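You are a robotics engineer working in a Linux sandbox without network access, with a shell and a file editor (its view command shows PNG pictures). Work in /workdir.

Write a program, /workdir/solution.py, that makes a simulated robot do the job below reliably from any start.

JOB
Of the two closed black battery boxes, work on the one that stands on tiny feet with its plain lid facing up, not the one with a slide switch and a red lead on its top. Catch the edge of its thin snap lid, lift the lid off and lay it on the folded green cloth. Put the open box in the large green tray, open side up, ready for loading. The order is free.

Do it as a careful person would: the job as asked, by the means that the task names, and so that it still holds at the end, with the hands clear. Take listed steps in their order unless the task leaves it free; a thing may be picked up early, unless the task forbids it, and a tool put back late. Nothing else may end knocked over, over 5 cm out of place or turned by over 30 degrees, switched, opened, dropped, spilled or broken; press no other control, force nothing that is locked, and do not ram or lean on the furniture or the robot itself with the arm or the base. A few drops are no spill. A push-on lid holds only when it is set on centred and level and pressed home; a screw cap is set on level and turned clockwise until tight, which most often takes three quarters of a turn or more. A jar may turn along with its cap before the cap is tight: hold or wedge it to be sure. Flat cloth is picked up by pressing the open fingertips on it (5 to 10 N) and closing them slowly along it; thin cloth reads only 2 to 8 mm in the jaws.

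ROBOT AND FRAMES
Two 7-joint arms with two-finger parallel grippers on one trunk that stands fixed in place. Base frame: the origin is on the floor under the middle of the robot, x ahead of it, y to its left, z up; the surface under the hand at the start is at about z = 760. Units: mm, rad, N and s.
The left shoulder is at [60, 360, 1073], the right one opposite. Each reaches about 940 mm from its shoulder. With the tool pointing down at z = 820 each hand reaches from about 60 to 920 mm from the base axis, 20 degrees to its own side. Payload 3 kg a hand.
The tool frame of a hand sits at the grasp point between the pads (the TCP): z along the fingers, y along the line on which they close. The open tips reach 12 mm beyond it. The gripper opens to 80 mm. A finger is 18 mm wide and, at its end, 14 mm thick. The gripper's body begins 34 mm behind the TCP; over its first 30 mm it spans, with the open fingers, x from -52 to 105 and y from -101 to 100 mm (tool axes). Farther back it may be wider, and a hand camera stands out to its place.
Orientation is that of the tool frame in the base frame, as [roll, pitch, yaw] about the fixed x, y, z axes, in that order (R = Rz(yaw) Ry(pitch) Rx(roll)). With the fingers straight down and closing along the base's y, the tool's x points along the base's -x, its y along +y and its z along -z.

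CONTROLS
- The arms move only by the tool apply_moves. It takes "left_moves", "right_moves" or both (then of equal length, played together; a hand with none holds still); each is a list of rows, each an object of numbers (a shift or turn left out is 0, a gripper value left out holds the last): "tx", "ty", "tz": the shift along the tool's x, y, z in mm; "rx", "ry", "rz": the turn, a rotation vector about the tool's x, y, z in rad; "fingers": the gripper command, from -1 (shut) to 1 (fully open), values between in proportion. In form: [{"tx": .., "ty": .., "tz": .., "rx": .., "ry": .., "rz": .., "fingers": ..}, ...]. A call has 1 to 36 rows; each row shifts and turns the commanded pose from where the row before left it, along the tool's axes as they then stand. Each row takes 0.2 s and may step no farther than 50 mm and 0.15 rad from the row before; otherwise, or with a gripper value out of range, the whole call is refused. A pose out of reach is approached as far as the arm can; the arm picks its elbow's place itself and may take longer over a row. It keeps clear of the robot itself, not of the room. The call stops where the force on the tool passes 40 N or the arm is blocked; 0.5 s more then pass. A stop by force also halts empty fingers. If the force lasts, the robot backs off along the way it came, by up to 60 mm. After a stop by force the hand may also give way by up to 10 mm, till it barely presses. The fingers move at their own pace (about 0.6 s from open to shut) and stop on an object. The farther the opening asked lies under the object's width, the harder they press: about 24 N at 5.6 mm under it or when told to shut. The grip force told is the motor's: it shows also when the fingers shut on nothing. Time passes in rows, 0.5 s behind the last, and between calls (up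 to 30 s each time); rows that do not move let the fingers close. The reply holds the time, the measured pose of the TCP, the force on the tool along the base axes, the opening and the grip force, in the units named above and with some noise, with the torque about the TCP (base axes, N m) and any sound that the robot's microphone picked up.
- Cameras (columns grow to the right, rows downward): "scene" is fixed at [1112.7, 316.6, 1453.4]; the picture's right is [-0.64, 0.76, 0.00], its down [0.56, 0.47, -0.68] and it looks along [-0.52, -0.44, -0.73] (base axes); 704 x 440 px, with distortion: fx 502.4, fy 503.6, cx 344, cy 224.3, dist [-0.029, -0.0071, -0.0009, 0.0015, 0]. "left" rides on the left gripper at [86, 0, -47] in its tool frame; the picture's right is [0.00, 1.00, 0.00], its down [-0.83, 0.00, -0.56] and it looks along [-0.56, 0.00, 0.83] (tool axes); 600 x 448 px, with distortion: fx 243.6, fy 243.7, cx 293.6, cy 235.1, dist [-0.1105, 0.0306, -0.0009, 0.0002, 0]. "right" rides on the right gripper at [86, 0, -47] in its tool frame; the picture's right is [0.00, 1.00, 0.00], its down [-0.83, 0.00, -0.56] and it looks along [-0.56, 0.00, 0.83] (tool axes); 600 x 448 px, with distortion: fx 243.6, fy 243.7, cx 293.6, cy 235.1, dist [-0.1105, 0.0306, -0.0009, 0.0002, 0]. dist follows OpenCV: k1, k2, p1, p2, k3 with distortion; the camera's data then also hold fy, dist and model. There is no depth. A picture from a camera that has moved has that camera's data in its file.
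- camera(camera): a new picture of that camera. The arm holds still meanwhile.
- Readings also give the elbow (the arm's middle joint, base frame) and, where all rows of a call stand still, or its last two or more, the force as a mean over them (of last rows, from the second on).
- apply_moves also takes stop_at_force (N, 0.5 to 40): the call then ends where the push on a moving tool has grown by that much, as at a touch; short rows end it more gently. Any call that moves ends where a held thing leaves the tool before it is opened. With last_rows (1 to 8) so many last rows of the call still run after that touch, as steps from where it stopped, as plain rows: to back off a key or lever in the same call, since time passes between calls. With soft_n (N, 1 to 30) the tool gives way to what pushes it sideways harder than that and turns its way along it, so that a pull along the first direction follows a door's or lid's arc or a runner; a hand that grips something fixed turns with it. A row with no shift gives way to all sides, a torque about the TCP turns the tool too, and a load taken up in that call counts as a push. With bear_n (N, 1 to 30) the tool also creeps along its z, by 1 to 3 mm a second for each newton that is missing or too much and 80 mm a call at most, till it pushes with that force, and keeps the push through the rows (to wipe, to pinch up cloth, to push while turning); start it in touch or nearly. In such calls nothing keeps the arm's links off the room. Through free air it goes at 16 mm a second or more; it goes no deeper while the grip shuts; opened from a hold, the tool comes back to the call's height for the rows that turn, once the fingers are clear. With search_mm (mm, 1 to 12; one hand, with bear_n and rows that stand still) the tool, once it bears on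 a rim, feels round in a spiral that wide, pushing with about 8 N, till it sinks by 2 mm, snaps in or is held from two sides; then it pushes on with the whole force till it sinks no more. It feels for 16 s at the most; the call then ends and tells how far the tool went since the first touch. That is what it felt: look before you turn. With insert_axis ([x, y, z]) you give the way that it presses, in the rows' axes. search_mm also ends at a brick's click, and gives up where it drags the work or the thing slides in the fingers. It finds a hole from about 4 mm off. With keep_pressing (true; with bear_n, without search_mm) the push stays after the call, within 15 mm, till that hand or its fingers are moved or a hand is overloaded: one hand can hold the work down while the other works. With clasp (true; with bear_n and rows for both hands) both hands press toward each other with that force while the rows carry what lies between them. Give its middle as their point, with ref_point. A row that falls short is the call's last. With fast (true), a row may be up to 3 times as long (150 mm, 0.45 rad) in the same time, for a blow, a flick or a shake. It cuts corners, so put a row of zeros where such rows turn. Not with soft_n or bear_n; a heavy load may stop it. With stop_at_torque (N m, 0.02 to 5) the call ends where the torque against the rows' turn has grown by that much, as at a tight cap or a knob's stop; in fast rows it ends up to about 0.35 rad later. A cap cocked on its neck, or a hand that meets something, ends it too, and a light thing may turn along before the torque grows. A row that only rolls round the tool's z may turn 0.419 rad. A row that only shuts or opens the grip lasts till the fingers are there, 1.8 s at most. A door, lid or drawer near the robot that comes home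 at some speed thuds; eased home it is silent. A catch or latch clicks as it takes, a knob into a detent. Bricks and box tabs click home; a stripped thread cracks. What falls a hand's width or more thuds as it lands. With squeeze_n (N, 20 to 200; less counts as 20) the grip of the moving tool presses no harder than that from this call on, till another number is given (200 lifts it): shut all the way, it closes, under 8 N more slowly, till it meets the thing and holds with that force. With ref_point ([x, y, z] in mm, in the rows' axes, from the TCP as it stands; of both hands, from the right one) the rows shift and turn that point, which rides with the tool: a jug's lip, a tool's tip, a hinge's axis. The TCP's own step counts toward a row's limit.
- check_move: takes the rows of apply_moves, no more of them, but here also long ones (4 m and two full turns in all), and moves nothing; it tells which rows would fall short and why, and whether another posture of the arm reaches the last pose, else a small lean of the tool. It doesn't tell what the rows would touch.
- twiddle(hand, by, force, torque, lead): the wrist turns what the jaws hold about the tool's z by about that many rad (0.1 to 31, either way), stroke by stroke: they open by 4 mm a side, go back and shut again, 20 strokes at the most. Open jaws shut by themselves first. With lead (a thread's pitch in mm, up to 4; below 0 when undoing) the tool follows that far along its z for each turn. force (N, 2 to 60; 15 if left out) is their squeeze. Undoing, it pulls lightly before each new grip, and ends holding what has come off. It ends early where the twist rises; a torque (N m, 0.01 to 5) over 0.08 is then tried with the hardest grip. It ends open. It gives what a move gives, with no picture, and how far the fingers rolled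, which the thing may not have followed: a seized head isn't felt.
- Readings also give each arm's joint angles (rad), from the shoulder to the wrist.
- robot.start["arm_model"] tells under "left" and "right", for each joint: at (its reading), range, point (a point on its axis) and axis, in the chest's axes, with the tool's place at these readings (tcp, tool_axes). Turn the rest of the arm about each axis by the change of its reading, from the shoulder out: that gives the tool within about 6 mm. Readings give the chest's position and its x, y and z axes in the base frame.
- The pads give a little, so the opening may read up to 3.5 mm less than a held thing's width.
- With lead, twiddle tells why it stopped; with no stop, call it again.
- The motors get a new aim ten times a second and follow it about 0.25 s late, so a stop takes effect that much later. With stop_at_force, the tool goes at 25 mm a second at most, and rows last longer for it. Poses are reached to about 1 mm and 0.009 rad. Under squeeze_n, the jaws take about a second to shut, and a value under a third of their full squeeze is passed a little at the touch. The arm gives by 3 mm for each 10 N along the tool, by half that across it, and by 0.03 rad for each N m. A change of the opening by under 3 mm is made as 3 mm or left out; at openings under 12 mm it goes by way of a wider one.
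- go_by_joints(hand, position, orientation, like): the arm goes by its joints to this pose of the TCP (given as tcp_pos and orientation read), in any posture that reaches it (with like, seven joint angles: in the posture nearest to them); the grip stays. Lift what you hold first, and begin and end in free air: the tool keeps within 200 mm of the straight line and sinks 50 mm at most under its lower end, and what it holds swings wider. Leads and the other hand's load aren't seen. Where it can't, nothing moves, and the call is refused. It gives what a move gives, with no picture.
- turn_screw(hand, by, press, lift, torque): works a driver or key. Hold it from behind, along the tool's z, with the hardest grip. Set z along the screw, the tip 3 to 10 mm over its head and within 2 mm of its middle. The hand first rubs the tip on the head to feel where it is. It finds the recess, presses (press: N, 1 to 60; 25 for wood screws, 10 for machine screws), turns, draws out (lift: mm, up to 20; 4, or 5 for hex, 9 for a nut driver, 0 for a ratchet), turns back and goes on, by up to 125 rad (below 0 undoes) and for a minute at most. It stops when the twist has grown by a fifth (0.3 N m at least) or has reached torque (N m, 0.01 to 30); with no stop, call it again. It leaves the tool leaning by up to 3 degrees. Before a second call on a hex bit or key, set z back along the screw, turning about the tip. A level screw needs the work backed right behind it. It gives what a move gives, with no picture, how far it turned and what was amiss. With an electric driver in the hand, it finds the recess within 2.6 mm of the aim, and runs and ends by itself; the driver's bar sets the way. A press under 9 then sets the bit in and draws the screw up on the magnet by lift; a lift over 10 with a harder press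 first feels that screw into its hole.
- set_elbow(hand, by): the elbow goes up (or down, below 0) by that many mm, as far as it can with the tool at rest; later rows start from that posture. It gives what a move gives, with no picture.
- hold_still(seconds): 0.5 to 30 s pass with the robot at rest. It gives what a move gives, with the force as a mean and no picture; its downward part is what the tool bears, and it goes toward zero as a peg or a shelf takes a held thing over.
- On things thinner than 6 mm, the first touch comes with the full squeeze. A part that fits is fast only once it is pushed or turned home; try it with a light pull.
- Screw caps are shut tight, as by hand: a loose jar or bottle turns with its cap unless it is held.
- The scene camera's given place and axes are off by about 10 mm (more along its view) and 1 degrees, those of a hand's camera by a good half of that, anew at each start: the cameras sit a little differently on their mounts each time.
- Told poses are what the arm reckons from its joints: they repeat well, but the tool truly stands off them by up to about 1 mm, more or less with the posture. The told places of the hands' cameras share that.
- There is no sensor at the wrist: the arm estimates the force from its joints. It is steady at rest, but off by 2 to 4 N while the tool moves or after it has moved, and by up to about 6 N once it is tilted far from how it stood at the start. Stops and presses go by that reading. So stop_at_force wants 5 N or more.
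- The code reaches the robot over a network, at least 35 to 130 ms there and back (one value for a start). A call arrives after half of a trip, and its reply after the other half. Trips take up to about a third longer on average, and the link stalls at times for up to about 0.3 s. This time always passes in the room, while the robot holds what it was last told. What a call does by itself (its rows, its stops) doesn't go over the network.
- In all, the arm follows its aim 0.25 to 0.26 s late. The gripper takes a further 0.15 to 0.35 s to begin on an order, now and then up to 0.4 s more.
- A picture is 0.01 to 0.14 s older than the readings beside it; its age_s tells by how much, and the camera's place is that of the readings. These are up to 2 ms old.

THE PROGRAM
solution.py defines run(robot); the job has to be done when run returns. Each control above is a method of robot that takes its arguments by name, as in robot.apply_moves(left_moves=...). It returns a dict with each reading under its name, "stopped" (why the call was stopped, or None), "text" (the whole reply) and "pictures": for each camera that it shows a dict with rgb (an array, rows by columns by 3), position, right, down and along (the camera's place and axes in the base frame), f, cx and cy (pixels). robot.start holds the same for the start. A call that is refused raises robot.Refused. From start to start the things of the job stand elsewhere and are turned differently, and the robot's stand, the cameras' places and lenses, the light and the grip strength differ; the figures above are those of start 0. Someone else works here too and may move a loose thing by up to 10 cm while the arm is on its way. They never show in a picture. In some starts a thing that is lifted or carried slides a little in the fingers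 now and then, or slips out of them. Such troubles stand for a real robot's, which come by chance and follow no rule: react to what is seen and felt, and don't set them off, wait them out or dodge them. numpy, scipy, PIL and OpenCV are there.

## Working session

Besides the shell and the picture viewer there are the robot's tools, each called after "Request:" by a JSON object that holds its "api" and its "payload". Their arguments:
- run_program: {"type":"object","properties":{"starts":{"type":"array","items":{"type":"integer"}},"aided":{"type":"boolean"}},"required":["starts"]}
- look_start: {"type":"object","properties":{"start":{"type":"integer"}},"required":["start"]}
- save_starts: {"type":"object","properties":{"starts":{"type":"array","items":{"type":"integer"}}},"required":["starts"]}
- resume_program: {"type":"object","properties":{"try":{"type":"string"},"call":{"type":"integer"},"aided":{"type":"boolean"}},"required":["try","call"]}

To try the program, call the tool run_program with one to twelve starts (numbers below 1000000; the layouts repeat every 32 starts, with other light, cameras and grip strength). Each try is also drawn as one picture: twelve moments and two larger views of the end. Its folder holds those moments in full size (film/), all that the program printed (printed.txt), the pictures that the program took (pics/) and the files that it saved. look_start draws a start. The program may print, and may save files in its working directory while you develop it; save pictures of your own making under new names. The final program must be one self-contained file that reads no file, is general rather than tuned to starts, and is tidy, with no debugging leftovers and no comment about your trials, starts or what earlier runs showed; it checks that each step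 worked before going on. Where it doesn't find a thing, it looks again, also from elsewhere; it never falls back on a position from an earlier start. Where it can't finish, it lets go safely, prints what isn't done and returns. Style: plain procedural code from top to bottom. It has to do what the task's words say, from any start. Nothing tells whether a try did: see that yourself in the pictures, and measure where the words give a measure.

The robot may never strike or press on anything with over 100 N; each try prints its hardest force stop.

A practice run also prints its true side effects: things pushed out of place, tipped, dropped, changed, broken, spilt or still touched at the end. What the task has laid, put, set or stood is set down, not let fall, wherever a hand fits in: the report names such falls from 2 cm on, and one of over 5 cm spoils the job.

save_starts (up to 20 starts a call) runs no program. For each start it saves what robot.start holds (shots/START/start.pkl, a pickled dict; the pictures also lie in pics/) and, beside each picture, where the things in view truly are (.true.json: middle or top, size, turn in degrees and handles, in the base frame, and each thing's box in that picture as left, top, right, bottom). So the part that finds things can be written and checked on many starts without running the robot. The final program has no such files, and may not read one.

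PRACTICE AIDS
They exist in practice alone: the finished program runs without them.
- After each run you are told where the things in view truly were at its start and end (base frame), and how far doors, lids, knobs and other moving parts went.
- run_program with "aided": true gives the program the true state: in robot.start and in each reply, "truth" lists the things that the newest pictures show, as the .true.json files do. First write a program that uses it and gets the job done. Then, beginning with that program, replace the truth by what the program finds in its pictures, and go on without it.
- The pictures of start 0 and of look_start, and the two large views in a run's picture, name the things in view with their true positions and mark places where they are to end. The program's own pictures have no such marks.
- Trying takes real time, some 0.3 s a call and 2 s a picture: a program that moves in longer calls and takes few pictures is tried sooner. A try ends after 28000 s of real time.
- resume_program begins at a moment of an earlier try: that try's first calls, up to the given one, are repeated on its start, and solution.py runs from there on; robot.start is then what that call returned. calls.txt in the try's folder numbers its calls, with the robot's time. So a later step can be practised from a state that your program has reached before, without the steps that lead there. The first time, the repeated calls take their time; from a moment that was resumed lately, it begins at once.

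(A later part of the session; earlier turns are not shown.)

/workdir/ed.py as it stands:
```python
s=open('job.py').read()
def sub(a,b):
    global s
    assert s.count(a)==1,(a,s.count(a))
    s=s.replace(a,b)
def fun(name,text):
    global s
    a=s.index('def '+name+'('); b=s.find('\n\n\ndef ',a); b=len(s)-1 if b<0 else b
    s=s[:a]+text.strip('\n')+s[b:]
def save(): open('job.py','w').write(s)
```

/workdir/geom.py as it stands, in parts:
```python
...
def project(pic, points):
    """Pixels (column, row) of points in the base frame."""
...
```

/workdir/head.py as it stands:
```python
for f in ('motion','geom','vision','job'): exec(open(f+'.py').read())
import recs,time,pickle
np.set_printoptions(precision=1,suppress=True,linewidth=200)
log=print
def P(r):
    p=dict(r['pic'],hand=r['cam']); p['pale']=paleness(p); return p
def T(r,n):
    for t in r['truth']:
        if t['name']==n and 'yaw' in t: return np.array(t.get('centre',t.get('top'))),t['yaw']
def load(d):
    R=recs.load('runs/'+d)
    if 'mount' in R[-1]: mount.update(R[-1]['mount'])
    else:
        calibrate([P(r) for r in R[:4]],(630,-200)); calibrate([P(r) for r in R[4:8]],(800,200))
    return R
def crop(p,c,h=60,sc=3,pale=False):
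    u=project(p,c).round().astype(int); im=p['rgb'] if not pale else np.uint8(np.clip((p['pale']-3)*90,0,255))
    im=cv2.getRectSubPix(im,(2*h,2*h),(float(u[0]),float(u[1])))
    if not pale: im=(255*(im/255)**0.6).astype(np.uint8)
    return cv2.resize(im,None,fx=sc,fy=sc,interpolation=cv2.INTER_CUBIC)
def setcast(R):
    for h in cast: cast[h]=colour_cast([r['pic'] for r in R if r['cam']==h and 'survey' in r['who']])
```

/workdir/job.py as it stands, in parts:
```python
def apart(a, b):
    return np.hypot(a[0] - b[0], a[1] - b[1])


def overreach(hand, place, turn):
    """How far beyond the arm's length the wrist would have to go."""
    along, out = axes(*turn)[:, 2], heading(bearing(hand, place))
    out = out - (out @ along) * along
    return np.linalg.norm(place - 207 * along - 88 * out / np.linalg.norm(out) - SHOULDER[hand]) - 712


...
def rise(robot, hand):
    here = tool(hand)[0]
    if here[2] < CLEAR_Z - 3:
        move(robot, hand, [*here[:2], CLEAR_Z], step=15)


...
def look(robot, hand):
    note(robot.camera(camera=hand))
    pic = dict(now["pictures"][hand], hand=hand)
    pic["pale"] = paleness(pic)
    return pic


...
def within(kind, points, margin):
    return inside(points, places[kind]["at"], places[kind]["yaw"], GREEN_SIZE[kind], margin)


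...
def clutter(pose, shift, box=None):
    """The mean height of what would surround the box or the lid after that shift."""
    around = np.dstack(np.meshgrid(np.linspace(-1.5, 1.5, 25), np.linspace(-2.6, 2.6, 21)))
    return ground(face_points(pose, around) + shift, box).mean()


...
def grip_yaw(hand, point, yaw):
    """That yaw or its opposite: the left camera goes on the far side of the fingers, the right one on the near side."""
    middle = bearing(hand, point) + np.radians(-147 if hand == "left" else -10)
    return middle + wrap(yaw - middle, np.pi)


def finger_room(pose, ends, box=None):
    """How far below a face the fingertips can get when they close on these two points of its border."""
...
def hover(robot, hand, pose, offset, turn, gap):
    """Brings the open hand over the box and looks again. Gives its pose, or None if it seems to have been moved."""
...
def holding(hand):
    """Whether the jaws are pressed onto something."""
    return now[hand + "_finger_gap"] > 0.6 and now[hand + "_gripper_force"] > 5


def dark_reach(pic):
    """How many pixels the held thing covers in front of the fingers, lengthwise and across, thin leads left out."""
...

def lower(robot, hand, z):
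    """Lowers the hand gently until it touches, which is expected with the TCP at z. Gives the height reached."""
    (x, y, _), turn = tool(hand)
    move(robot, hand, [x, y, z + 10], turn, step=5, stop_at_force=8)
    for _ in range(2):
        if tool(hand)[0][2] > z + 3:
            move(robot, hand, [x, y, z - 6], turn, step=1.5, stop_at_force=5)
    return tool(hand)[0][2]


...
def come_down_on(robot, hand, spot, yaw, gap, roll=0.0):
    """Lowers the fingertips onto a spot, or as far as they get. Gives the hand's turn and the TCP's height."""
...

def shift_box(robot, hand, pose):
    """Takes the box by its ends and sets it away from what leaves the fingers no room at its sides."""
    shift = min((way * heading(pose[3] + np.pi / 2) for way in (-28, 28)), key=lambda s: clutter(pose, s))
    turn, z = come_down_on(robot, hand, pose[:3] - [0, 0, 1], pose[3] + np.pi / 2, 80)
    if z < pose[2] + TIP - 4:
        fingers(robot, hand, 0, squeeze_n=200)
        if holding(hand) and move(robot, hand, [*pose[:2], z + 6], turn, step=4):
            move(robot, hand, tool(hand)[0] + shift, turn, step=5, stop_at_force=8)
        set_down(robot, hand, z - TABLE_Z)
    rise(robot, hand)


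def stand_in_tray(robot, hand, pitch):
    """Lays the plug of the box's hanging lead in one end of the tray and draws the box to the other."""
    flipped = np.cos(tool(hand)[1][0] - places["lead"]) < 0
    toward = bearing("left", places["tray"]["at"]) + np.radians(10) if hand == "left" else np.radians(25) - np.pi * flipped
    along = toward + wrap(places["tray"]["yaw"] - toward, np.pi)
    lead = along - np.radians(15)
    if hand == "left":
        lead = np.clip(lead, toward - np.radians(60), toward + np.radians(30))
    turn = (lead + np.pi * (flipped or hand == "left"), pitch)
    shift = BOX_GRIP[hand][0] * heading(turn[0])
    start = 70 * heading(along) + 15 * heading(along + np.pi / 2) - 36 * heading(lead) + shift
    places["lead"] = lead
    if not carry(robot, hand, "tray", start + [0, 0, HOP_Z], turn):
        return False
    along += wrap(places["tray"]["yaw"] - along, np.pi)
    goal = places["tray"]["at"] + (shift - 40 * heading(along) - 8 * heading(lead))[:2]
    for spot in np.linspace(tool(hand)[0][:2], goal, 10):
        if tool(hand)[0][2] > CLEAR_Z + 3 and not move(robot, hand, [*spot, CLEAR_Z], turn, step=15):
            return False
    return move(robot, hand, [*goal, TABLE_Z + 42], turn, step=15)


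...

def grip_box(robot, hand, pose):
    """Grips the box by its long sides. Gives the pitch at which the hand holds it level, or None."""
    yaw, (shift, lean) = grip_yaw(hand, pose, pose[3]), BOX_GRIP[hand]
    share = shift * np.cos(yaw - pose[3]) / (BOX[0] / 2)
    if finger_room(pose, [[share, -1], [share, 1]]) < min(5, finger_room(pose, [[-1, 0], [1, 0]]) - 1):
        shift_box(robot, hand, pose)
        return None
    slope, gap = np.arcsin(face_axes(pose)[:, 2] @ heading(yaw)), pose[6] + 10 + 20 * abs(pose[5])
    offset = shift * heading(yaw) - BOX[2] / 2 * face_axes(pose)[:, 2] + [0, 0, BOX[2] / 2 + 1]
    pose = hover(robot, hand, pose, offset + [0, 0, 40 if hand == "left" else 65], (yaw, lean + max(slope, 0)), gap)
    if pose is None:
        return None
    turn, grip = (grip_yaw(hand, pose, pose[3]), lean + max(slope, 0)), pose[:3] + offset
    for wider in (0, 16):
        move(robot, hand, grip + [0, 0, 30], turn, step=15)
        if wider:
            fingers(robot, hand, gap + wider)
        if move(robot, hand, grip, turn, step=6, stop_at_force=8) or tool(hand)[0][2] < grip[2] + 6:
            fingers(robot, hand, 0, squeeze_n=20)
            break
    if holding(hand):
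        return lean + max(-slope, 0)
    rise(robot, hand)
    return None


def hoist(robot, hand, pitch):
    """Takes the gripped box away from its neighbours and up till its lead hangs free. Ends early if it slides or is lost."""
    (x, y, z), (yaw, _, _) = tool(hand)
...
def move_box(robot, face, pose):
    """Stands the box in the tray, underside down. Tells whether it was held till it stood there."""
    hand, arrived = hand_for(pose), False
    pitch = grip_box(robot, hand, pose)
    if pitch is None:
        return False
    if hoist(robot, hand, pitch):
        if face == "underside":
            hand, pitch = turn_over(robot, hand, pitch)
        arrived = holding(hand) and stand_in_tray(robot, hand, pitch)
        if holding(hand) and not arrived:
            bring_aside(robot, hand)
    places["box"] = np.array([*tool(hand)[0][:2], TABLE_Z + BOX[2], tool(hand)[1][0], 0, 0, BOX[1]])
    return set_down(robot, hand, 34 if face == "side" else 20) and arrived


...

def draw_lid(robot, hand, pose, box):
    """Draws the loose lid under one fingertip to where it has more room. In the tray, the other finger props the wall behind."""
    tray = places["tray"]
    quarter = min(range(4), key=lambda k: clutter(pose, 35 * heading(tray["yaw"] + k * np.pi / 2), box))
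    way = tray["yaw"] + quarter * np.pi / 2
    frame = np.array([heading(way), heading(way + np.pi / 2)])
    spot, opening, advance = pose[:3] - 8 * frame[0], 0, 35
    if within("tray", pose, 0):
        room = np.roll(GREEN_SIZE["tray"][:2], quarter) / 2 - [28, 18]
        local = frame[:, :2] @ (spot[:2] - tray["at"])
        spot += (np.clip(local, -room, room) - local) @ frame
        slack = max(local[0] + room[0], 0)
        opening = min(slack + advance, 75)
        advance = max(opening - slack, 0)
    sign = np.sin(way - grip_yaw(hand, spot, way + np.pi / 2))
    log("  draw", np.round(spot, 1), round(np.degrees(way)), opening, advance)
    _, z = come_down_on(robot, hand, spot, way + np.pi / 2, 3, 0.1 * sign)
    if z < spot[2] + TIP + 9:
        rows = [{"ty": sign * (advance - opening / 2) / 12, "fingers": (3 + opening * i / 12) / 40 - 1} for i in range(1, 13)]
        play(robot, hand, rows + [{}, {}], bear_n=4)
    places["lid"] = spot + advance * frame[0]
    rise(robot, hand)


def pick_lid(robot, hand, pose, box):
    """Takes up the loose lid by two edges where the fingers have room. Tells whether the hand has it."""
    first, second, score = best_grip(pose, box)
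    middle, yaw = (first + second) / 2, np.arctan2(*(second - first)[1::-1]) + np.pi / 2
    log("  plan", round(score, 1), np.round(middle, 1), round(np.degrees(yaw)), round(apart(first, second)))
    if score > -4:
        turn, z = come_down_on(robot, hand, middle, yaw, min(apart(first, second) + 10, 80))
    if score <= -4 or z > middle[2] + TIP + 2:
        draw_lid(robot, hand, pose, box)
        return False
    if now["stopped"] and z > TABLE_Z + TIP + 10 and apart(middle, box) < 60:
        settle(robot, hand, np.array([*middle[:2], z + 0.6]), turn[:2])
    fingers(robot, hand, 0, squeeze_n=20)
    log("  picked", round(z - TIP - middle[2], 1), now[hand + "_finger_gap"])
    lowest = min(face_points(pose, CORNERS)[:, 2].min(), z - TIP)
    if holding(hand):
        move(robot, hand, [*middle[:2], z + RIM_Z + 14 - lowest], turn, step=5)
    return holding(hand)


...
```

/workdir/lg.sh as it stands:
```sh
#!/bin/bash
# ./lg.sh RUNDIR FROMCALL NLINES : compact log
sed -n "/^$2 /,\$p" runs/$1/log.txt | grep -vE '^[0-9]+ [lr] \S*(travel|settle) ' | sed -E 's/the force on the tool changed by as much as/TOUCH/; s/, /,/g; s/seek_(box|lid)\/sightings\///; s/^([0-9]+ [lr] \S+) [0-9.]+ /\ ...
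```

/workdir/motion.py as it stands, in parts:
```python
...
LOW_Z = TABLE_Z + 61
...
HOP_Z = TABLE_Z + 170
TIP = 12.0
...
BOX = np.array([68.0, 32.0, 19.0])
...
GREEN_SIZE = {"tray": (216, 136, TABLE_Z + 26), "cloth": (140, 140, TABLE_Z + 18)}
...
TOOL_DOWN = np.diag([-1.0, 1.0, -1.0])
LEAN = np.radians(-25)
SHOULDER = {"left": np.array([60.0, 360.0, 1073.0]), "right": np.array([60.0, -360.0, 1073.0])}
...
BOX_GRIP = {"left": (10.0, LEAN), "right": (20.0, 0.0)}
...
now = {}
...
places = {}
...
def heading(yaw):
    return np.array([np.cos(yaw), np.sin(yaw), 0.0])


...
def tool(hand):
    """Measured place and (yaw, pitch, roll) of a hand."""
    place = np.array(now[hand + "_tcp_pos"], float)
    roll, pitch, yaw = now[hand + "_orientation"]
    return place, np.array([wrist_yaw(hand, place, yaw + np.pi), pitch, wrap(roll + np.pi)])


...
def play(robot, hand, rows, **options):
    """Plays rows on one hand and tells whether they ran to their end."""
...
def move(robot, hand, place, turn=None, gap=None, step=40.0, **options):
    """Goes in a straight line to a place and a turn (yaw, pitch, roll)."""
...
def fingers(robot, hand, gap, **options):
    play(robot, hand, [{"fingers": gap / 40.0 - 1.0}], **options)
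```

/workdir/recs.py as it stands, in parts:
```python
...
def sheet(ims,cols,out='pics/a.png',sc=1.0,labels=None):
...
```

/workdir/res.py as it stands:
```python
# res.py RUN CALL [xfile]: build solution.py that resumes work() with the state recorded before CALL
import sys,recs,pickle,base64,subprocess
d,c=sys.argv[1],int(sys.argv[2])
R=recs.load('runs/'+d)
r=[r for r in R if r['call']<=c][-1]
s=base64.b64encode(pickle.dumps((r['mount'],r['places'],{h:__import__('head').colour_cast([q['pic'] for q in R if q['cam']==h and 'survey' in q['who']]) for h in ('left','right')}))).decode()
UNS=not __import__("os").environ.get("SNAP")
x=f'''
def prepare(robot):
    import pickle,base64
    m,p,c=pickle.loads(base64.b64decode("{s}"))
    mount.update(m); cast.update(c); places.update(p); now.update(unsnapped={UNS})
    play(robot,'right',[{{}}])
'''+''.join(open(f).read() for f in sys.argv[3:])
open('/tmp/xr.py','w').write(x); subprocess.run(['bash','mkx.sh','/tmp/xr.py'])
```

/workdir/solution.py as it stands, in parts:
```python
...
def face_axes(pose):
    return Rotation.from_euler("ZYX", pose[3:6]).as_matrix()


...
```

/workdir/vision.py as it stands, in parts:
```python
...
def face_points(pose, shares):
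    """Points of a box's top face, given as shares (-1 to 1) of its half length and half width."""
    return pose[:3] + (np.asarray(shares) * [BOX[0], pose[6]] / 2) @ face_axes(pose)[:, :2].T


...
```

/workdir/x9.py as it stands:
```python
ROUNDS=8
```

```bash
cd /workdir && cat > t_hold2.py <<'E'
exec(open('head.py').read())
import glob,re,sys
def face_width(pic, pose):
    flanks = project(pic, face_points(pose, np.dstack(np.meshgrid(np.linspace(-1, 1, 200), [-1, 1]))))
    return np.ptp([flank[np.abs(flank[:, 1] - 292).argmin(), 0] for flank in flanks])
for d in sorted(glob.glob('runs/%s_start*'%sys.argv[1])):
    L=open(d+'/log.txt').read().split('\n'); R=load(d[5:]); setcast(R); first=False
    print('\n'+d[5:],end=' ')
    for i,l in enumerate(L):
        if l.startswith('  thing') and 0: pass
        if l.startswith('  hover'):
            a=re.findall(r'\[([^]]*)\]',l); pose=np.array([*map(float,a[0].split()),*np.radians(list(map(float,a[1].split()))),32]); first=True
        if 'PIC' in l and 'hoist' in l:
            r=R[int(l.split()[2])]; p=P(r)
            t=re.findall(r"\('(box)', \[\d+, -?\d+, (\d+)\], -?\d+, (\d+)",l)
            if first: w=face_width(p,pose); first=False; print('|',r['cam'][0],r['call'],round(w),end=': ')
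            else: print(round(dark_reach(p)[1]/w,2),[int(c) for a,b,c in t],end=' ')
E
python3 t_hold2.py 053
```

```text
053_start103 | l 27 90: 1.05 [1] | l 43 90: 1.04 [1] | l 59 90: 1.06 [1] | l 75 90: 1.05 [2] 1.04 [2] 1.04 [2] 
053_start106 | l 27 86: 1.05 [1] | l 43 85: 1.04 [2] | l 59 85: 1.04 [2] | l 75 85: 1.04 [1] 1.04 [1] 1.04 [2] 
053_start107 | l 27 105: 1.03 [0] | l 43 103: 1.04 [1] | l 59 104: | l 71 104: 1.04 [5] 1.04 [5] 1.04 [4] 
053_start108 | l 27 83: | l 39 82: 1.05 [1] | l 55 82: | l 67 82: | l 79 81: | l 91 79: 1.84 [44] 1.07 [44] 1.07 [44] 
053_start109 | l 27 94: 1.05 [0] 1.05 [0] 1.03 [1] 
053_start110 | l 27 94: 1.03 [0] | l 43 94: 1.04 [2] | l 59 95: 1.05 [2] | l 75 95: 1.05 [2] 1.05 [2] 1.05 [2] 
053_start111 | l 27 100: 1.05 [0] 1.04 [0] 1.03 [0] 
053_start112 | l 27 86: | l 39 86: 1.04 [8] | l 57 87: 1.06 [2] 1.06 [3] 
053_start96 | l 27 111: 1.04 [0] 1.05 [0] 1.06 [0] | r 119 121: 1.04 [1] 1.04 [1] 
053_start98 | l 27 89: 1.05 [0] | l 43 88: 1.05 [2] | l 59 88: | l 71 88: 1.05 [2] | l 87 88: 1.06 [2] 1.06 [2] 1.04 [2] 
```

```bash
cd /workdir && ./lg.sh 053_start108 74 48 | cut -c1-200; python3 - <<'E'
import recs
R=recs.load('runs/053_start108')
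s=[r for r in R if 83<=r['call']<=101]
recs.sheet([r['pic']['rgb'] for r in s],3,sc=0.7,labels=[r['call'] for r in s])
E
```

```text
75 l move_box/grip_box/hover (box[789,125,780],-98,18) (lid[792,125,789],-98,18)
 hover [792.4 123.8 787.2] [173.2 -16.7 -1.9] 0.9
76 l move_box/grip_box [780.4,125.3,818.8] [-3.142,-0.438,-0.117] [1.1,-2.3,1.0] g 43.0 0.0 
77 l move_box/grip_box [779.6,125.4,788.6] [-3.142,-0.438,-0.117] [-0.5,-2.3,2.3] g 43.0 0.0 
78 l move_box/grip_box/fingers [779.6,125.2,788.8] [3.14,-0.431,-0.117] [0.4,-2.5,0.4] g 32.9 16.7 heard: pop
79 l move_box/hoist (box[789,125,780],-96,17) (lid[792,124,789],-97,17)
80 l move_box/hoist [779.6,125.6,823.1] [-3.142,-0.145,-0.112] [0.7,-0.6,-2.3] g 29.0 0.1 the held thing left the tool; the commanded heard: snap
81 l move_box/set_down/let_go/rise [779.0,125.5,835.4] [3.142,-0.143,-0.113] [0.3,-1.4,-0.9] g 8.4 0.1 
83 l inspect (box[773,126,783],-93,24) (lid[777,125,792],-93,24)
 thing plain [776.7 124.4 789. ] [177.8 -21.1 -1.6] 0.86 0.04 0.04 0.11
87 l move_box/grip_box/hover (box[773,126,783],-93,24) (lid[777,125,792],-93,24)
 hover [776.6 124.7 789. ] [177.2 -21.1 -1.6] 0.83
88 l move_box/grip_box [762.9,125.6,820.5] [3.14,-0.434,-0.049] [1.3,-1.1,0.5] g 42.7 0.0 
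89 l move_box/grip_box [763.1,125.6,793.3] [3.141,-0.434,-0.051] [-0.5,-2.8,2.5] g 42.7 0.2 TOUCH 
90 l move_box/grip_box/fingers [762.9,125.8,793.2] [-3.138,-0.435,-0.051] [-0.5,-3.1,1.4] g 32.9 17.4 
91 l move_box/hoist (box[773,126,783],-93,23) (lid[777,125,792],-93,23)
92 l move_box/hoist [763.5,125.4,828.0] [3.14,-0.072,-0.047] [0.0,-2.0,0.3] g 32.9 16.7 
93 l move_box/hoist (box[769,125,815],-93,44) (lid[776,125,822],-93,44)
 width 92 145
94 l move_box/hoist [756.3,15.6,827.8] [3.138,-0.07,-0.056] [-1.5,-1.3,-0.2] g 32.9 16.7 
95 l move_box/hoist (box[762,16,815],-93,44) (lid[769,15,822],-94,44)
 width 92 84
96 l move_box/hoist [757.9,16.0,930.7] [-3.137,-0.066,-0.049] [-0.9,-0.9,0.5] g 32.9 16.7 
97 l move_box/hoist (box[764,16,917],-93,44) (lid[770,15,924],-93,44)
 width 92 84
98 l move_box/stand_in_tray/carry [653.8,-129.4,930.9] [3.137,-0.07,-0.365] [0.8,-0.8,0.3] g 32.9 17.0 heard: pop
99 l move_box/stand_in_tray/carry (box[659,-131,918],-111,44) (lid[666,-134,924],-111,44)
100 l move_box/stand_in_tray [653.9,-129.3,835.4] [-3.138,-0.066,-0.366] [0.0,-1.1,0.0] g 32.9 16.8 
101 l move_box/stand_in_tray [567.6,-140.6,803.7] [-3.14,-0.068,-0.365] [3.8,-1.7,3.0] g 32.9 17.0 
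102 l move_box/set_down/lower [568.1,-140.8,802.3] [3.138,-0.07,-0.365] [0.1,-2.4,0.2] g 32.9 21.5 TOUCH 
103 l move_box/set_down/lower [567.5,-141.0,801.0] [3.138,-0.07,-0.367] [0.3,-0.7,0.5] g 32.9 22.5 TOUCH 
104 l move_box/set_down/lower [567.9,-141.5,800.9] [3.138,-0.07,-0.365] [-1.9,-2.4,1.2] g 32.9 21.6 TOUCH 
105 l move_box/set_down/let_go/fingers [567.9,-140.5,800.8] [-3.136,-0.068,-0.366] [-0.7,-1.4,-0.9] g 42.7 0.1 heard: snap
106 l move_box/set_down/let_go/rise [567.4,-140.6,835.2] [-3.136,-0.068,-0.366] [-0.4,-3.8,0.4] g 42.7 0.1 
107 l inspect/travel/rest [541.3,331.1,998.3] [3.136,-0.435,-0.071] [0.1,-3.3,-1.1] g 42.7 0.1 
109 r inspect (box[568,-140,771],-110,0) (lid[569,-141,780],-110,0)
 thing plain [ 569. -139.9 779. ] [159.3 0.6 -0.5] 1.0 0.02 0.034 0.11
113 r view (box[568,-140,771],-110,0) (lid[569,-141,780],-110,0)
115 r lift_lid/hover (box[568,-140,771],-110,0) (lid[569,-141,780],-110,0)
 hover [ 570.2 -140.3 779. ] [159.6 0.7 -0.5] 0.98
116 r lift_lid/feel_top [569.4,-140.4,799.9] [-3.136,0.0,2.784] [-0.4,0.6,-1.0] g 15.0 0.1 
117 r lift_lid/feel_top [570.1,-140.1,793.4] [-3.142,-0.002,2.789] [-0.6,0.1,0.3] g 15.0 0.0 TOUCH 
118 r lift_lid/feel_top [571.2,-139.7,793.2] [3.138,0.002,2.789] [-1.8,0.2,12.1] g 15.0 0.1 
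119 r lift_lid/feel_top [570.8,-140.2,793.4] [3.14,0.0,2.789] [-0.4,0.6,4.6] g 15.0 0.1 
120 r lift_lid [569.0,-140.5,797.9] [-3.141,-0.002,2.789] [-1.4,-0.3,0.0] g 15.0 0.1 
121 r lift_lid/fingers [569.0,-140.6,797.9] [-3.141,-0.002,2.789] [-1.3,-0.2,0.0] g 42.0 0.1 
128 r lift_lid/fingers [570.0,-140.4,791.5] [-3.142,-0.002,2.786] [-0.6,-0.2,0.0] g 31.8 44.3 heard: pop
 pinch 793.4 2.1 2.2 1.9 31.8 True
```

View /workdir/pics/a.png

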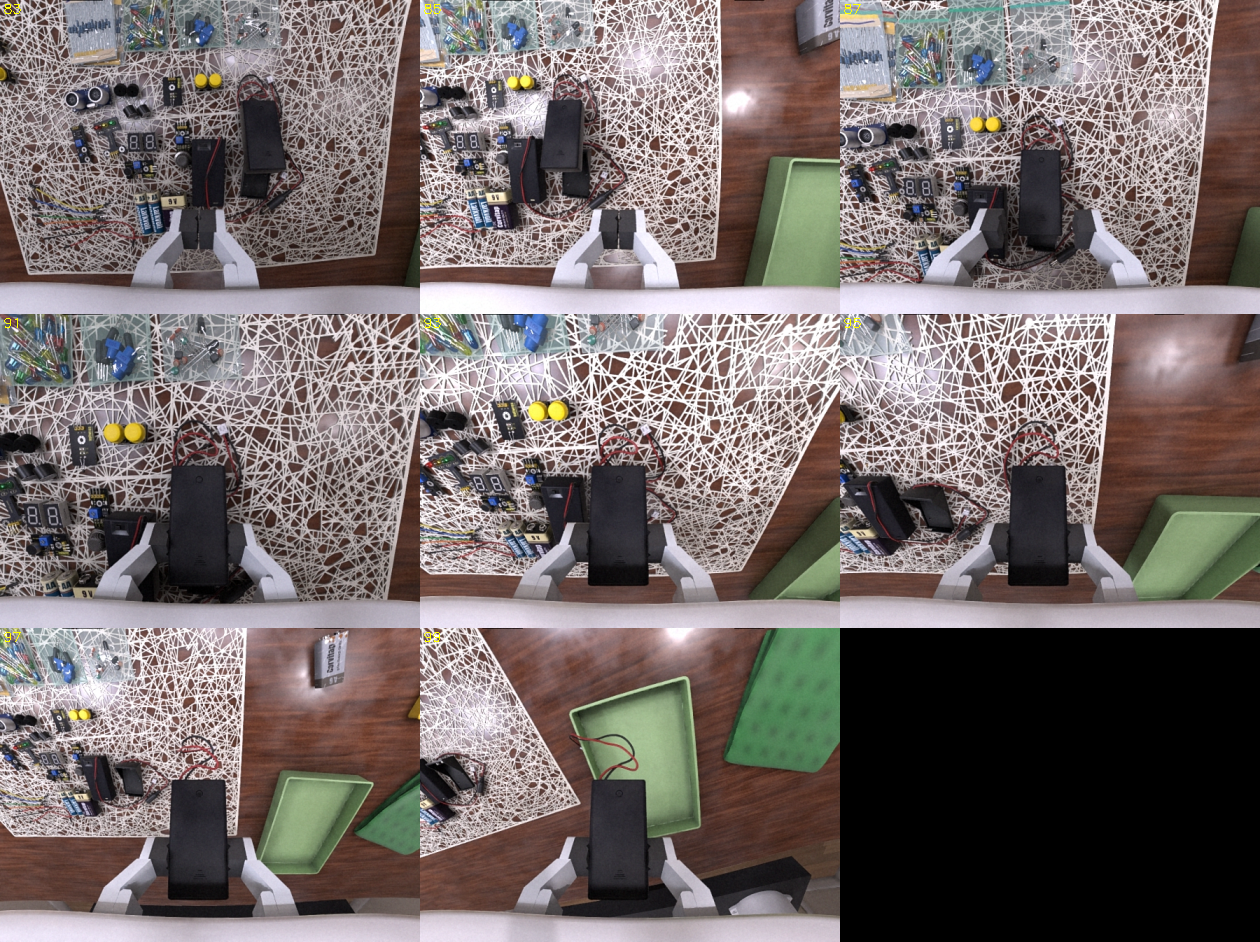

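```bash
cd /workdir && cp job.py bak/job_v7.py && cp motion.py bak/motion_v7.py && cat > /tmp/e.py <<'E'
exec(open('ed.py').read())
a=s.index('def shift_box('); b=s.index('def stand_in_tray(')
da=s.index('def draw_lid('); db=s.index('def pick_lid(')
s=s[:a]+'''def draw_clear(robot, hand, pose, box=None):
    """Draws the box or the loose lid under one fingertip to where it has more room. In the tray, the other finger props the wall behind."""
    tray = places["tray"]
    quarter = min(range(4), key=lambda k: clutter(pose, 35 * heading(tray["yaw"] + k * np.pi / 2), box))
    way = tray["yaw"] + quarter * np.pi / 2
    frame = np.array([heading(way), heading(way + np.pi / 2)])
    spot, opening, advance = pose[:3] - 8 * frame[0], 0, 35
    if within("tray", pose, 0):
        room = np.roll(GREEN_SIZE["tray"][:2], quarter) / 2 - [28, 18]
        local = frame[:, :2] @ (spot[:2] - tray["at"])
        spot += (np.clip(local, -room, room) - local) @ frame
        slack = max(local[0] + room[0], 0)
        opening = min(slack + advance, 75)
        advance = max(opening - slack, 0)
    sign = np.sin(way - grip_yaw(hand, spot, way + np.pi / 2))
    log("  draw", np.round(spot, 1), round(np.degrees(way)), opening, advance)
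    _, z = come_down_on(robot, hand, spot, way + np.pi / 2, 3, 0.1 * sign)
    if z < spot[2] + TIP + 9:
        rows = [{"ty": sign * (advance - opening / 2) / 12, "fingers": (3 + opening * i / 12) / 40 - 1} for i in range(1, 13)]
        play(robot, hand, rows + [{}, {}], bear_n=4)
    if holding(hand):
        fingers(robot, hand, max(now[hand + "_finger_gap"] - 6, 0))
    rise(robot, hand)
    return pose + [*(advance * frame[0]), 0, 0, 0, 0]


'''+s[b:da]+s[db:]
sub('        draw_lid(robot, hand, pose, box)\n','        places["lid"] = draw_clear(robot, hand, pose, box)\n')
fun('grip_box','''
def grip_box(robot, hand, pose):
    """Grips the box by its long sides. Gives the pitch at which the hand holds it level, or None."""
    yaw, (shift, lean) = grip_yaw(hand, pose, pose[3]), BOX_GRIP[hand]
    share = shift * np.cos(yaw - pose[3]) / (BOX[0] / 2)
    if finger_room(pose, [[share, -1], [share, 1]]) < 4:
        places["box"] = draw_clear(robot, hand, pose)
        return None
    slope, gap = np.arcsin(face_axes(pose)[:, 2] @ heading(yaw)), pose[6] + 10 + 20 * abs(pose[5])
    pitch = np.clip(np.clip(lean + slope, *PITCHES) - slope, *PITCHES)
    pitch = pitch if overreach(hand, pose[:3], (yaw, pitch)) < 0 else lean
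    offset = shift * heading(yaw) - BOX[2] / 2 * face_axes(pose)[:, 2] + [0, 0, BOX[2] / 2 + 1]
    pose = hover(robot, hand, pose, offset + [0, 0, 40 if hand == "left" else 65], (yaw, pitch), gap)
    if pose is None:
        return None
    turn, grip = (grip_yaw(hand, pose, pose[3]), pitch), pose[:3] + offset
    for wider in (0, 16):
        move(robot, hand, grip + [0, 0, 30], turn, step=15)
        if wider:
            fingers(robot, hand, gap + wider)
        if move(robot, hand, grip, turn, step=6, stop_at_force=8) or tool(hand)[0][2] < grip[2] + 6:
            fingers(robot, hand, 0, squeeze_n=200)
            break
    if holding(hand):
        return np.clip(pitch + slope, *PITCHES)
    rise(robot, hand)
    return None
''')
fun('hoist','''
def hoist(robot, hand, pose, pitch):
    """Takes the gripped box away from its neighbours and up till its lead hangs free. Ends early if it slides or is lost."""
    (x, y, z), (yaw, _, _) = tool(hand)
    above, side = np.array([x, y, max(LOW_Z, z + 35)]), heading(yaw + np.pi / 2)
    side *= np.sign(side[:2] @ (places["tray"]["at"] - above[:2]))
    stops = [above + far * side for far in (110, 80, 50) if apart(above, places["tray"]["at"]) > 200]
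    stops = [above, *[stop for stop in stops if not within("tray", stop, 50)][:1]]
    width = face_width(look(robot, hand), pose)
    for stop, step in zip([*stops, [*stops[-1][:2], HOP_Z]], (10, 20, 25)):
        if not (move(robot, hand, stop, (yaw, pitch), step=step) and holding(hand)):
            return False
        seen = dark_reach(look(robot, hand))[1]
        log("  width", round(width), seen)
        if now["regrips"] < 3 and seen < 0.93 * width:
            now["regrips"] += 1
            return False
    return True
''')
sub('if hoist(robot, hand, pitch):','if hoist(robot, hand, pose, pitch):')
sub('def lower(robot','''def face_width(pic, pose):
    """How many pixels wide the face should be just in front of the fingers."""
    flanks = project(pic, face_points(pose, np.dstack(np.meshgrid(np.linspace(-1, 1, 200), [-1, 1]))))
    return np.ptp([flank[np.abs(flank[:, 1] - 292).argmin(), 0] for flank in flanks])


def lower(robot''')
save()
E
python3 /tmp/e.py && sed -i 's/^LEAN = np.radians(-25)/LEAN = np.radians(-25)\nPITCHES = (LEAN, np.radians(8))/' motion.py && cat x9.py && python3 res.py 053_start108 175 x9.py && python3 -m pyflakes solution.py
```

```text
ROUNDS=8
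python3.13: No module named pyflakes
```

Request:
{"api": "resume_program", "payload": {"try": "053_start108", "call": 175, "aided": true}}

```text
start 108: the program ran to its end; ended at 414 s after 99 calls; force stops 0; side effects: none; picture: runs/054_start108/film.png
truly, at the start (base frame, mm): footed battery box middle [814.0, 123.0, 770.0], turned -94.0 degrees; folded cleaning cloth middle [643.0, -370.0, 770.0], turned 65.0 degrees; kit tray top [625.0, -153.0, 762.0], turned -6.0 degrees; pliers middle [643.0, 758.0, 768.0], turned -85.0 degrees; black probe lead middle [699.0, 590.0, 766.0]; kit tray middle [625.0, -153.0, 774.0], turned -6.0 degrees; red probe lead middle [699.0, 529.0, 766.0]; cross screwdriver middle [670.0, 960.0, 775.0], turned -82.0 degrees; black probe middle [782.0, 622.0, 765.0], turned -90.0 degrees; propeller middle [508.0, -566.0, 804.0], turned to 0.0 degrees (shut 0.0, open 360.0); practice board middle [770.0, 880.0, 762.0], turned -90.0 degrees; motor module middle [500.0, -560.0, 780.0], turned -90.0 degrees; lamp module middle [600.0, -560.0, 775.0], turned -90.0 degrees; red button cap middle [823.0, -273.0, 773.0], slid to -0.0 (shut 0.0, open 0.0); green button cap middle [831.0, -293.0, 773.0], slid to -0.0 (shut 0.0, open 0.0)
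truly, at the end (base frame, mm): footed battery box middle [675.0, -159.0, 771.0], turned 10.0 degrees; folded cleaning cloth middle [644.0, -370.0, 770.0], turned 65.0 degrees; kit tray top [636.0, -174.0, 762.0], turned -10.0 degrees; propeller middle [508.0, -566.0, 804.0], turned to 0.0 degrees (shut 0.0, open 360.0); motor module middle [500.0, -560.0, 780.0], turned -90.0 degrees; lamp module middle [600.0, -560.0, 775.0], turned -90.0 degrees; red jumper wire middle [665.0, 312.0, 762.0]; red jumper pin middle [652.0, 277.0, 763.0], turned 162.0 degrees; black jumper wire middle [670.0, 353.0, 762.0]; black jumper pin middle [680.0, 310.0, 763.0], turned -73.0 degrees; red jumper wire middle [679.0, 314.0, 762.0]; orange jumper pin middle [687.0, 306.0, 763.0], turned -91.0 degrees; orange jumper wire middle [686.0, 354.0, 762.0]; green jumper pin middle [692.0, 312.0, 763.0], turned -82.0 degrees; green jumper wire middle [692.0, 358.0, 762.0]; white jumper pin middle [698.0, 306.0, 763.0], turned -79.0 degrees
truly, parts that move: propeller turns from 0 (shut) to 360 (open) degrees: 0 at the start, 0 to 0 on the way, 0 at the end; red button cap slides from 0 (shut) to 0 (open) mm: -0 at the start, -0 to -0 on the way, -0 at the end; green button cap slides from 0 (shut) to 0 (open) mm: -0 at the start, -0 to -0 on the way, -0 at the end; blue button cap slides from 0 (shut) to 0 (open) mm: -0 at the start, -0 to -0 on the way, -0 at the end; white button cap slides from 0 (shut) to 0 (open) mm: -0 at the start, -0 to -0 on the way, -0 at the end; yellow button cap slides from 0 (shut) to 0 (open) mm: -0 at the start, -0 to -0 on the way, -0 at the end; footed battery box switch slides from -3 (shut) to 0 (open) mm: -3 at the start, -3 to -3 on the way, -3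 at the end
Done: the lid lies on the cloth
Done: the open box stands in the tray
```

```bash
cd /workdir && ./lg.sh 054_start108 1 110 | cut -c1-170 | grep -v 'view\|inspect'
```

```text
1 r prepare [634.6,-367.4,834.9] [3.14,-0.002,-1.751] [-0.4,-0.5,0.2] g 76.6 0.0 
 thing underside [ 567.2 -119.8 775.3] [13.4 1.5 1.8] 1.0 0.02 0.052 0.38
 draw [ 568. -111.8 775.3] 264 37.94488884972001 35.0
9 r move_box/grip_box/draw_clear/come_down_on/lower [568.5,-112.4,796.8] [3.046,0.0,3.039] [-0.8,0.5,-0.3] g 2.8 0.0 
10 r move_box/grip_box/draw_clear/come_down_on/lower [567.8,-112.0,791.2] [3.047,0.009,3.039] [-1.5,-0.2,1.1] g 2.8 0.0 TOUCH 
11 r move_box/grip_box/draw_clear/come_down_on/lower [567.9,-112.1,791.1] [3.047,0.009,3.039] [-1.3,-0.6,1.5] g 2.8 0.1 TOUCH 
12 r move_box/grip_box/draw_clear [566.2,-127.8,792.5] [3.049,0.009,3.039] [-0.4,0.4,3.2] g 40.2 0.0 
13 r move_box/grip_box/draw_clear/rise [565.9,-128.5,833.8] [3.042,0.005,3.038] [-0.2,0.2,0.3] g 40.6 0.0 
 thing plain [ 563.8 -150.9 775. ] [19.8 0.7 -1.1] 0.99 0.02 0.045 0.3
21 r move_box/grip_box/hover (box[563,-151,771],110,180) (lid[635,-368,781],-100,0)
 hover [ 564. -150.6 775.1] [19.8 0.6 -1.1] 1.0
22 r move_box/grip_box [582.5,-143.3,806.0] [3.14,0.0,-2.796] [-1.5,0.3,0.1] g 43.4 0.0 
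23 r move_box/grip_box [583.8,-144.6,776.2] [3.14,0.0,-2.796] [-0.9,0.0,-0.6] g 43.4 0.1 
24 r move_box/grip_box/fingers [583.8,-144.6,776.3] [3.14,0.0,-2.796] [-0.8,0.0,-0.6] g 32.5 43.6 
25 r move_box/hoist (box[563,-152,771],110,180) (lid[635,-368,781],-100,0)
26 r move_box/hoist [583.4,-144.5,821.0] [-3.14,0.011,-2.798] [-1.3,0.7,-0.7] g 32.5 43.7 
27 r move_box/hoist (box[563,-152,815],110,180) (lid[635,-368,781],-100,0)
 width 115 120
28 r move_box/hoist [583.7,-144.6,930.0] [-3.14,0.011,-2.798] [-1.0,0.2,-0.5] g 32.5 44.3 
29 r move_box/hoist (box[564,-152,924],110,180) (lid[635,-368,781],-100,0)
 width 115 120
30 r move_box/stand_in_tray/carry [678.9,-149.6,931.0] [3.14,0.014,2.775] [-1.5,0.2,0.5] g 32.5 44.8 
31 r move_box/stand_in_tray/carry (box[659,-142,925],69,179) (lid[635,-368,781],-100,0)
32 r move_box/stand_in_tray [678.7,-150.0,835.9] [3.14,0.012,2.777] [-1.3,0.5,-0.4] g 32.5 43.6 
33 r move_box/stand_in_tray [591.0,-161.3,802.8] [3.14,0.012,2.775] [1.2,0.4,-0.8] g 32.5 43.7 
34 r move_box/set_down/lower [591.1,-161.8,790.0] [3.14,0.012,2.777] [-0.9,0.0,0.7] g 32.5 43.5 
35 r move_box/set_down/lower [591.3,-162.2,776.6] [3.139,0.007,2.777] [0.0,1.3,2.8] g 32.5 43.8 
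36 r move_box/set_down/let_go/fingers [591.1,-162.2,776.5] [3.141,0.007,2.777] [-0.3,1.6,-0.8] g 42.7 0.0 
37 r move_box/set_down/let_go/rise [590.3,-161.8,833.6] [3.141,0.007,2.777] [-1.1,-0.4,-0.3] g 42.7 0.1 
 thing underside [ 571.7 -154.2 774.9] [159.3 -2. -0.5] 0.98 0.03 0.053 0.42
 thing plain [ 576.1 -111.2 794.2] [170. 0.1 22.9] 0.61 0.02 0.043 0.15
45 r move_box/grip_box/hover (box[571,-155,771],69,180) (lid[635,-368,781],-100,0)
 hover [ 573.8 -155.2 775. ] [159.3 -2. -0.5] 0.89
46 r move_box/grip_box [592.3,-162.2,805.9] [3.142,0.002,2.779] [-1.9,0.3,0.1] g 42.7 0.0 
47 r move_box/grip_box [592.5,-162.4,776.2] [3.142,0.002,2.779] [-0.9,-0.5,-0.5] g 42.7 0.1 
48 r move_box/grip_box/fingers [592.5,-162.4,776.2] [3.142,0.002,2.779] [-0.8,-0.5,-0.5] g 32.5 43.9 
49 r move_box/hoist (box[571,-154,771],69,180) (lid[635,-368,781],-100,0)
50 r move_box/hoist [592.4,-162.5,821.8] [3.141,0.033,2.778] [-1.1,-0.5,-0.2] g 32.5 44.2 
51 r move_box/hoist (box[571,-155,816],69,178) (lid[635,-368,781],-100,0)
 width 116 121
52 r move_box/hoist [593.1,-162.9,930.0] [3.141,0.033,2.778] [-1.5,-0.8,-1.2] g 32.5 44.2 
53 r move_box/hoist (box[572,-155,924],69,178) (lid[635,-368,781],-100,0)
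 width 116 120
54 l move_box/turn_over/rest [540.1,329.6,999.9] [3.138,-0.435,-0.072] [0.3,-2.6,-0.4] g 42.7 0.1 
55 r move_box/turn_over [618.9,-10.5,979.6] [1.571,-0.002,3.11] [0.6,1.8,-2.1] g 32.5 44.0 
56 l move_box/turn_over [590.1,140.5,979.6] [1.578,-0.002,0.442] [-1.9,-0.4,-0.6] g 53.9 0.0 
57 l move_box/turn_over [591.4,123.0,981.1] [1.585,-0.005,0.435] [-2.7,-3.0,-0.5] g 53.9 0.1 
58 l move_box/turn_over [589.3,11.4,980.6] [1.572,0.004,0.431] [-0.7,-2.4,0.4] g 53.9 0.0 
59 l move_box/turn_over/fingers [589.5,11.3,980.3] [1.574,0.005,0.433] [-3.4,-2.4,0.4] g 31.8 43.6 
60 r move_box/turn_over/fingers [618.8,-10.0,979.7] [1.569,-0.003,3.112] [0.8,2.3,-2.2] g 53.5 0.1 
61 r move_box/turn_over [618.0,-140.1,979.6] [1.569,-0.001,3.112] [0.4,2.6,-4.1] g 53.5 0.0 
62 r move_box/turn_over/rest [500.7,-500.5,1002.1] [3.142,-0.176,-3.141] [-0.4,0.6,-0.3] g 53.5 0.0 
63 l move_box/turn_over [590.6,9.8,979.4] [3.136,-0.439,-0.003] [1.4,-3.5,-0.7] g 31.8 43.9 
64 l move_box/stand_in_tray/carry [641.9,-99.3,946.0] [-3.142,-0.44,-0.295] [0.4,-3.4,-0.9] g 31.8 44.2 
65 l move_box/stand_in_tray/carry (box[648,-102,931],-107,2) (lid[635,-368,781],-100,0)
66 l move_box/stand_in_tray [641.0,-99.8,835.3] [3.14,-0.435,-0.44] [0.3,-3.0,0.6] g 31.8 44.5 
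67 l move_box/stand_in_tray [626.0,-112.7,827.8] [3.14,-0.435,-0.44] [1.2,-2.1,0.9] g 31.8 43.9 
68 l move_box/set_down/lower [625.7,-112.1,810.9] [-3.141,-0.435,-0.44] [-1.6,-3.6,0.2] g 31.8 43.5 TOUCH 
69 l move_box/set_down/lower [625.5,-112.2,810.9] [-3.141,-0.435,-0.44] [-1.5,-3.4,-0.1] g 31.8 44.3 TOUCH 
70 l move_box/set_down/lower [625.5,-112.1,810.9] [-3.141,-0.435,-0.44] [-1.5,-3.3,-0.2] g 31.8 44.1 TOUCH 
71 l move_box/set_down/let_go/fingers [625.6,-112.1,810.9] [3.14,-0.435,-0.44] [-1.5,-3.2,-0.6] g 42.0 0.1 
72 l move_box/set_down/let_go/rise [625.2,-113.5,835.4] [-3.141,-0.435,-0.44] [-0.6,-2.9,-4.3] g 42.0 0.1 
 thing hollow [ 686.8 -160.4 767.1] [90.4 16. 15.6] 0.72 0.09 0.267 0.87
79 r seek_box/sightings (box[675,-159,771],10,0)
 thing hollow [ 674.6 -158.3 780.4] [100.8 -2.3 0.7] 0.91 0.05 0.262 0.58
 thing hollow [ 669.6 -159.6 779.6] [101.6 -2.1 -26.1] 0.88 0.08 0.373 0.53
 thing hollow [ 686.1 -157.8 768.6] [93.5 8.9 9.8] 0.76 0.1 0.271 1.04
91 r seek_lid/sightings (box[675,-159,771],10,0) (lid[635,-368,781],-100,0)
 thing plain [ 636.2 -367.8 780.4] [169.7 -1.2 -1.3] 0.98 0.02 0.041 0.12
98 l rest [540.0,330.6,1000.4] [-3.137,-0.431,-0.07] [0.4,-1.5,-2.0] g 42.0 0.0 
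99 r rest [500.2,-499.6,1000.5] [3.14,-0.178,-3.142] [-0.7,0.4,-0.7] g 53.5 0.1 
PRINT Done: the lid lies on the cloth
PRINT Done: the open box stands in the tray
```

View /workdir/runs/054_start108/film.png

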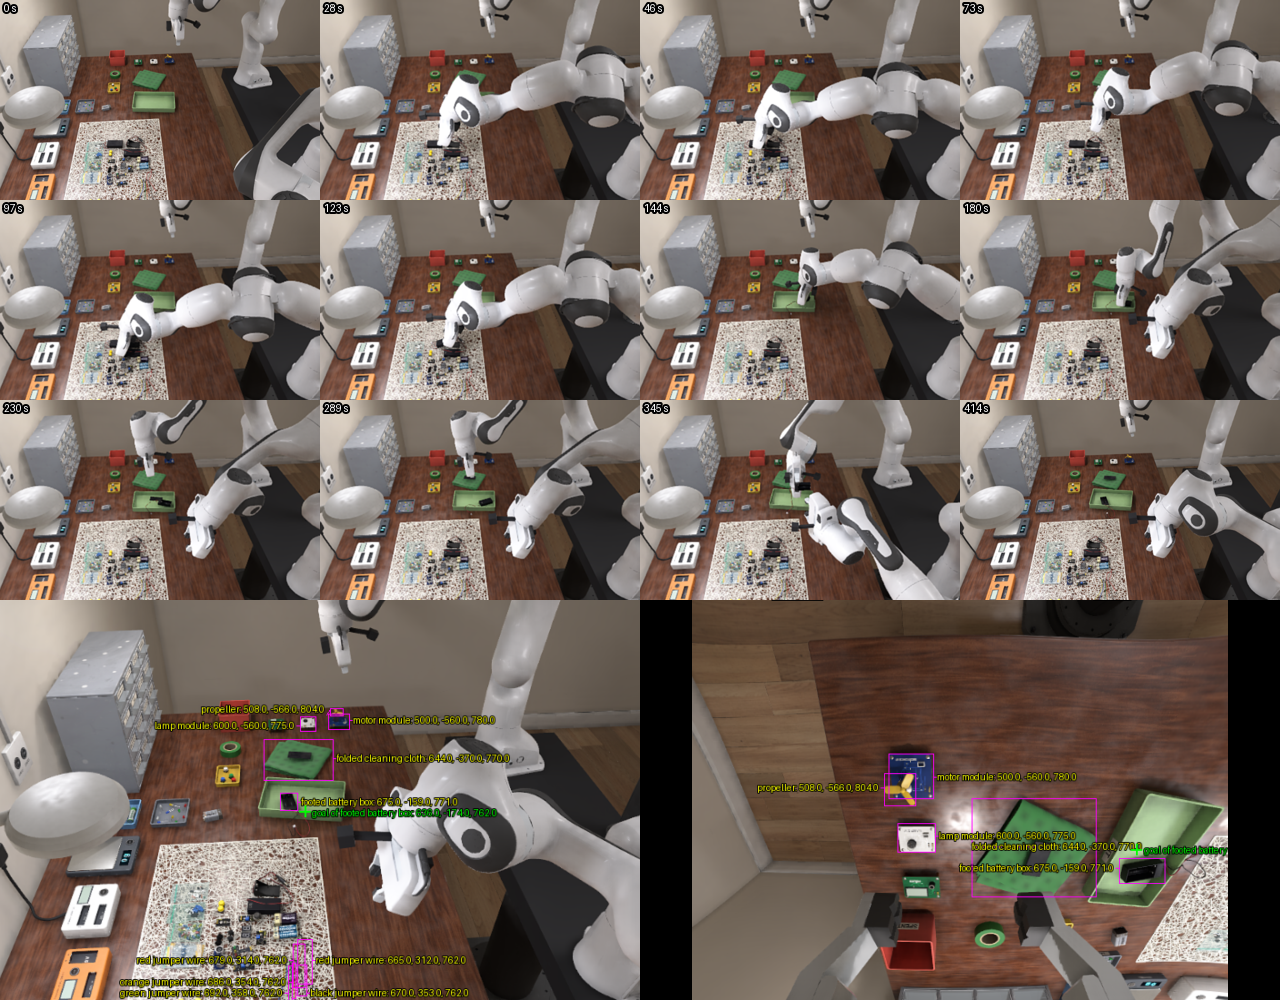

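```bash
cd /workdir && grep -E '^(5[5-9]|6[0-9]) ' runs/054_start108/log.txt | cut -c1-220; ls runs/054_start108 | head -20; sed -n 1,5p runs/054_start108/calls.txt | cut -c1-300; python3 - <<'E'
import recs,pickle
R=recs.load('runs/054_start108')
for r in R:
    if r['call'] in (53,65): print(r['call'],{k:v for k,v in r['read'].items() if 'joint' in k or 'elbow' in k}, r['places']['tray'])
s=pickle.load(open('shots/0/start.pkl','rb'))
print([j['range'] for j in s['arm_model']['left']['joints']] if 'joints' in s['arm_model']['left'] else s['arm_model']['left'])
E
```

```text
55 r move_box/turn_over 340.3 [618.9, -10.5, 979.6] [1.571, -0.002, 3.11] [0.6, 1.8, -2.1] g 32.5 44.0 
56 l move_box/turn_over 345.1 [590.1, 140.5, 979.6] [1.578, -0.002, 0.442] [-1.9, -0.4, -0.6] g 53.9 0.0 
57 l move_box/turn_over 346.1 [591.4, 123.0, 981.1] [1.585, -0.005, 0.435] [-2.7, -3.0, -0.5] g 53.9 0.1 
58 l move_box/turn_over 351.8 [589.3, 11.4, 980.6] [1.572, 0.004, 0.431] [-0.7, -2.4, 0.4] g 53.9 0.0 
59 l move_box/turn_over/fingers 353.5 [589.5, 11.3, 980.3] [1.574, 0.005, 0.433] [-3.4, -2.4, 0.4] g 31.8 43.6 
60 r move_box/turn_over/fingers 354.5 [618.8, -10.0, 979.7] [1.569, -0.003, 3.112] [0.8, 2.3, -2.2] g 53.5 0.1 
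61 r move_box/turn_over 356.9 [618.0, -140.1, 979.6] [1.569, -0.001, 3.112] [0.4, 2.6, -4.1] g 53.5 0.0 
62 r move_box/turn_over/rest 360.5 [500.7, -500.5, 1002.1] [3.142, -0.176, -3.141] [-0.4, 0.6, -0.3] g 53.5 0.0 
63 l move_box/turn_over 365.1 [590.6, 9.8, 979.4] [3.136, -0.439, -0.003] [1.4, -3.5, -0.7] g 31.8 43.9 
64 l move_box/stand_in_tray/carry 367.2 [641.9, -99.3, 946.0] [-3.142, -0.44, -0.295] [0.4, -3.4, -0.9] g 31.8 44.2 
65 PIC 18 l move_box/stand_in_tray/carry ('box', [648, -102, 931], -107, 2) ('box lid', [635, -368, 781], -100, 0)
66 l move_box/stand_in_tray 370.0 [641.0, -99.8, 835.3] [3.14, -0.435, -0.44] [0.3, -3.0, 0.6] g 31.8 44.5 
67 l move_box/stand_in_tray 371.0 [626.0, -112.7, 827.8] [3.14, -0.435, -0.44] [1.2, -2.1, 0.9] g 31.8 43.9 
68 l move_box/set_down/lower 372.8 [625.7, -112.1, 810.9] [-3.141, -0.435, -0.44] [-1.6, -3.6, 0.2] g 31.8 43.5  the force on the tool changed by as much as 
69 l move_box/set_down/lower 374.1 [625.5, -112.2, 810.9] [-3.141, -0.435, -0.44] [-1.5, -3.4, -0.1] g 31.8 44.3  the force on the tool changed by as much as 
calls.txt
film
film.png
log.txt
pics
printed.txt
rec000.pkl
rec001.pkl
rec002.pkl
rec003.pkl
rec004.pkl
rec005.pkl
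rec006.pkl
rec007.pkl
rec008.pkl
rec009.pkl
rec010.pkl
rec011.pkl
rec012.pkl
rec013.pkl
1 2.4 s apply_moves
2 2.5 s camera
3 6.0 s apply_moves
4 6.1 s camera
5 9.5 s apply_moves
53 {} {'share': 0.8354484438896179, 'yaw': np.float64(2.9670597283903604), 'at': array([ 634.9093644 , -173.92319972])}
65 {} {'share': 0.8354484438896179, 'yaw': np.float64(2.9670597283903604), 'at': array([ 634.9093644 , -173.92319972])}
{'at': [0.17296, 0.15045, 0.08936, 1.88688, -0.01571, 1.1041, 0.26843], 'range': [[-2.86234, 2.86234], [-1.72788, 1.72788], [-2.86234, 2.86234], [0.10472, 3.03687], [-2.86234, 2.86234], [-0.57596, 3.12414], [-3.64774, 2.07694]], 'point': [[60.0, 360.0, 0.0], [60.0, 360.0, 0.0], [106.7, 351.8, 312.4], [185.4, 330.6, 300.1], [552.3, 231.1, 201.3], [552.3, 231.1, 201.3], [637.2, 207.9, 94.4]], 'axis': [[0.0, 0.0, -1.0], [0.1721, 0.9851, 0.0], [-0.1476, 0.0258, -0.9887], [0.2583, 0.966, -0.0134], [-0.8615, 0.2366, 0.4493], [0.2651, 0.9642, 0.0006], [-0.0009, -0.0004, 1.0]], 'slides': [False, False, False, False, False, False, False], 'tcp': [637.3, 207.9, -5.6], 'tool_axes': [[-1.0, -0.0001, -0.0009], [-0.0001, 1.0, 0.0004], [0.0009, 0.0004, -1.0]]}
```

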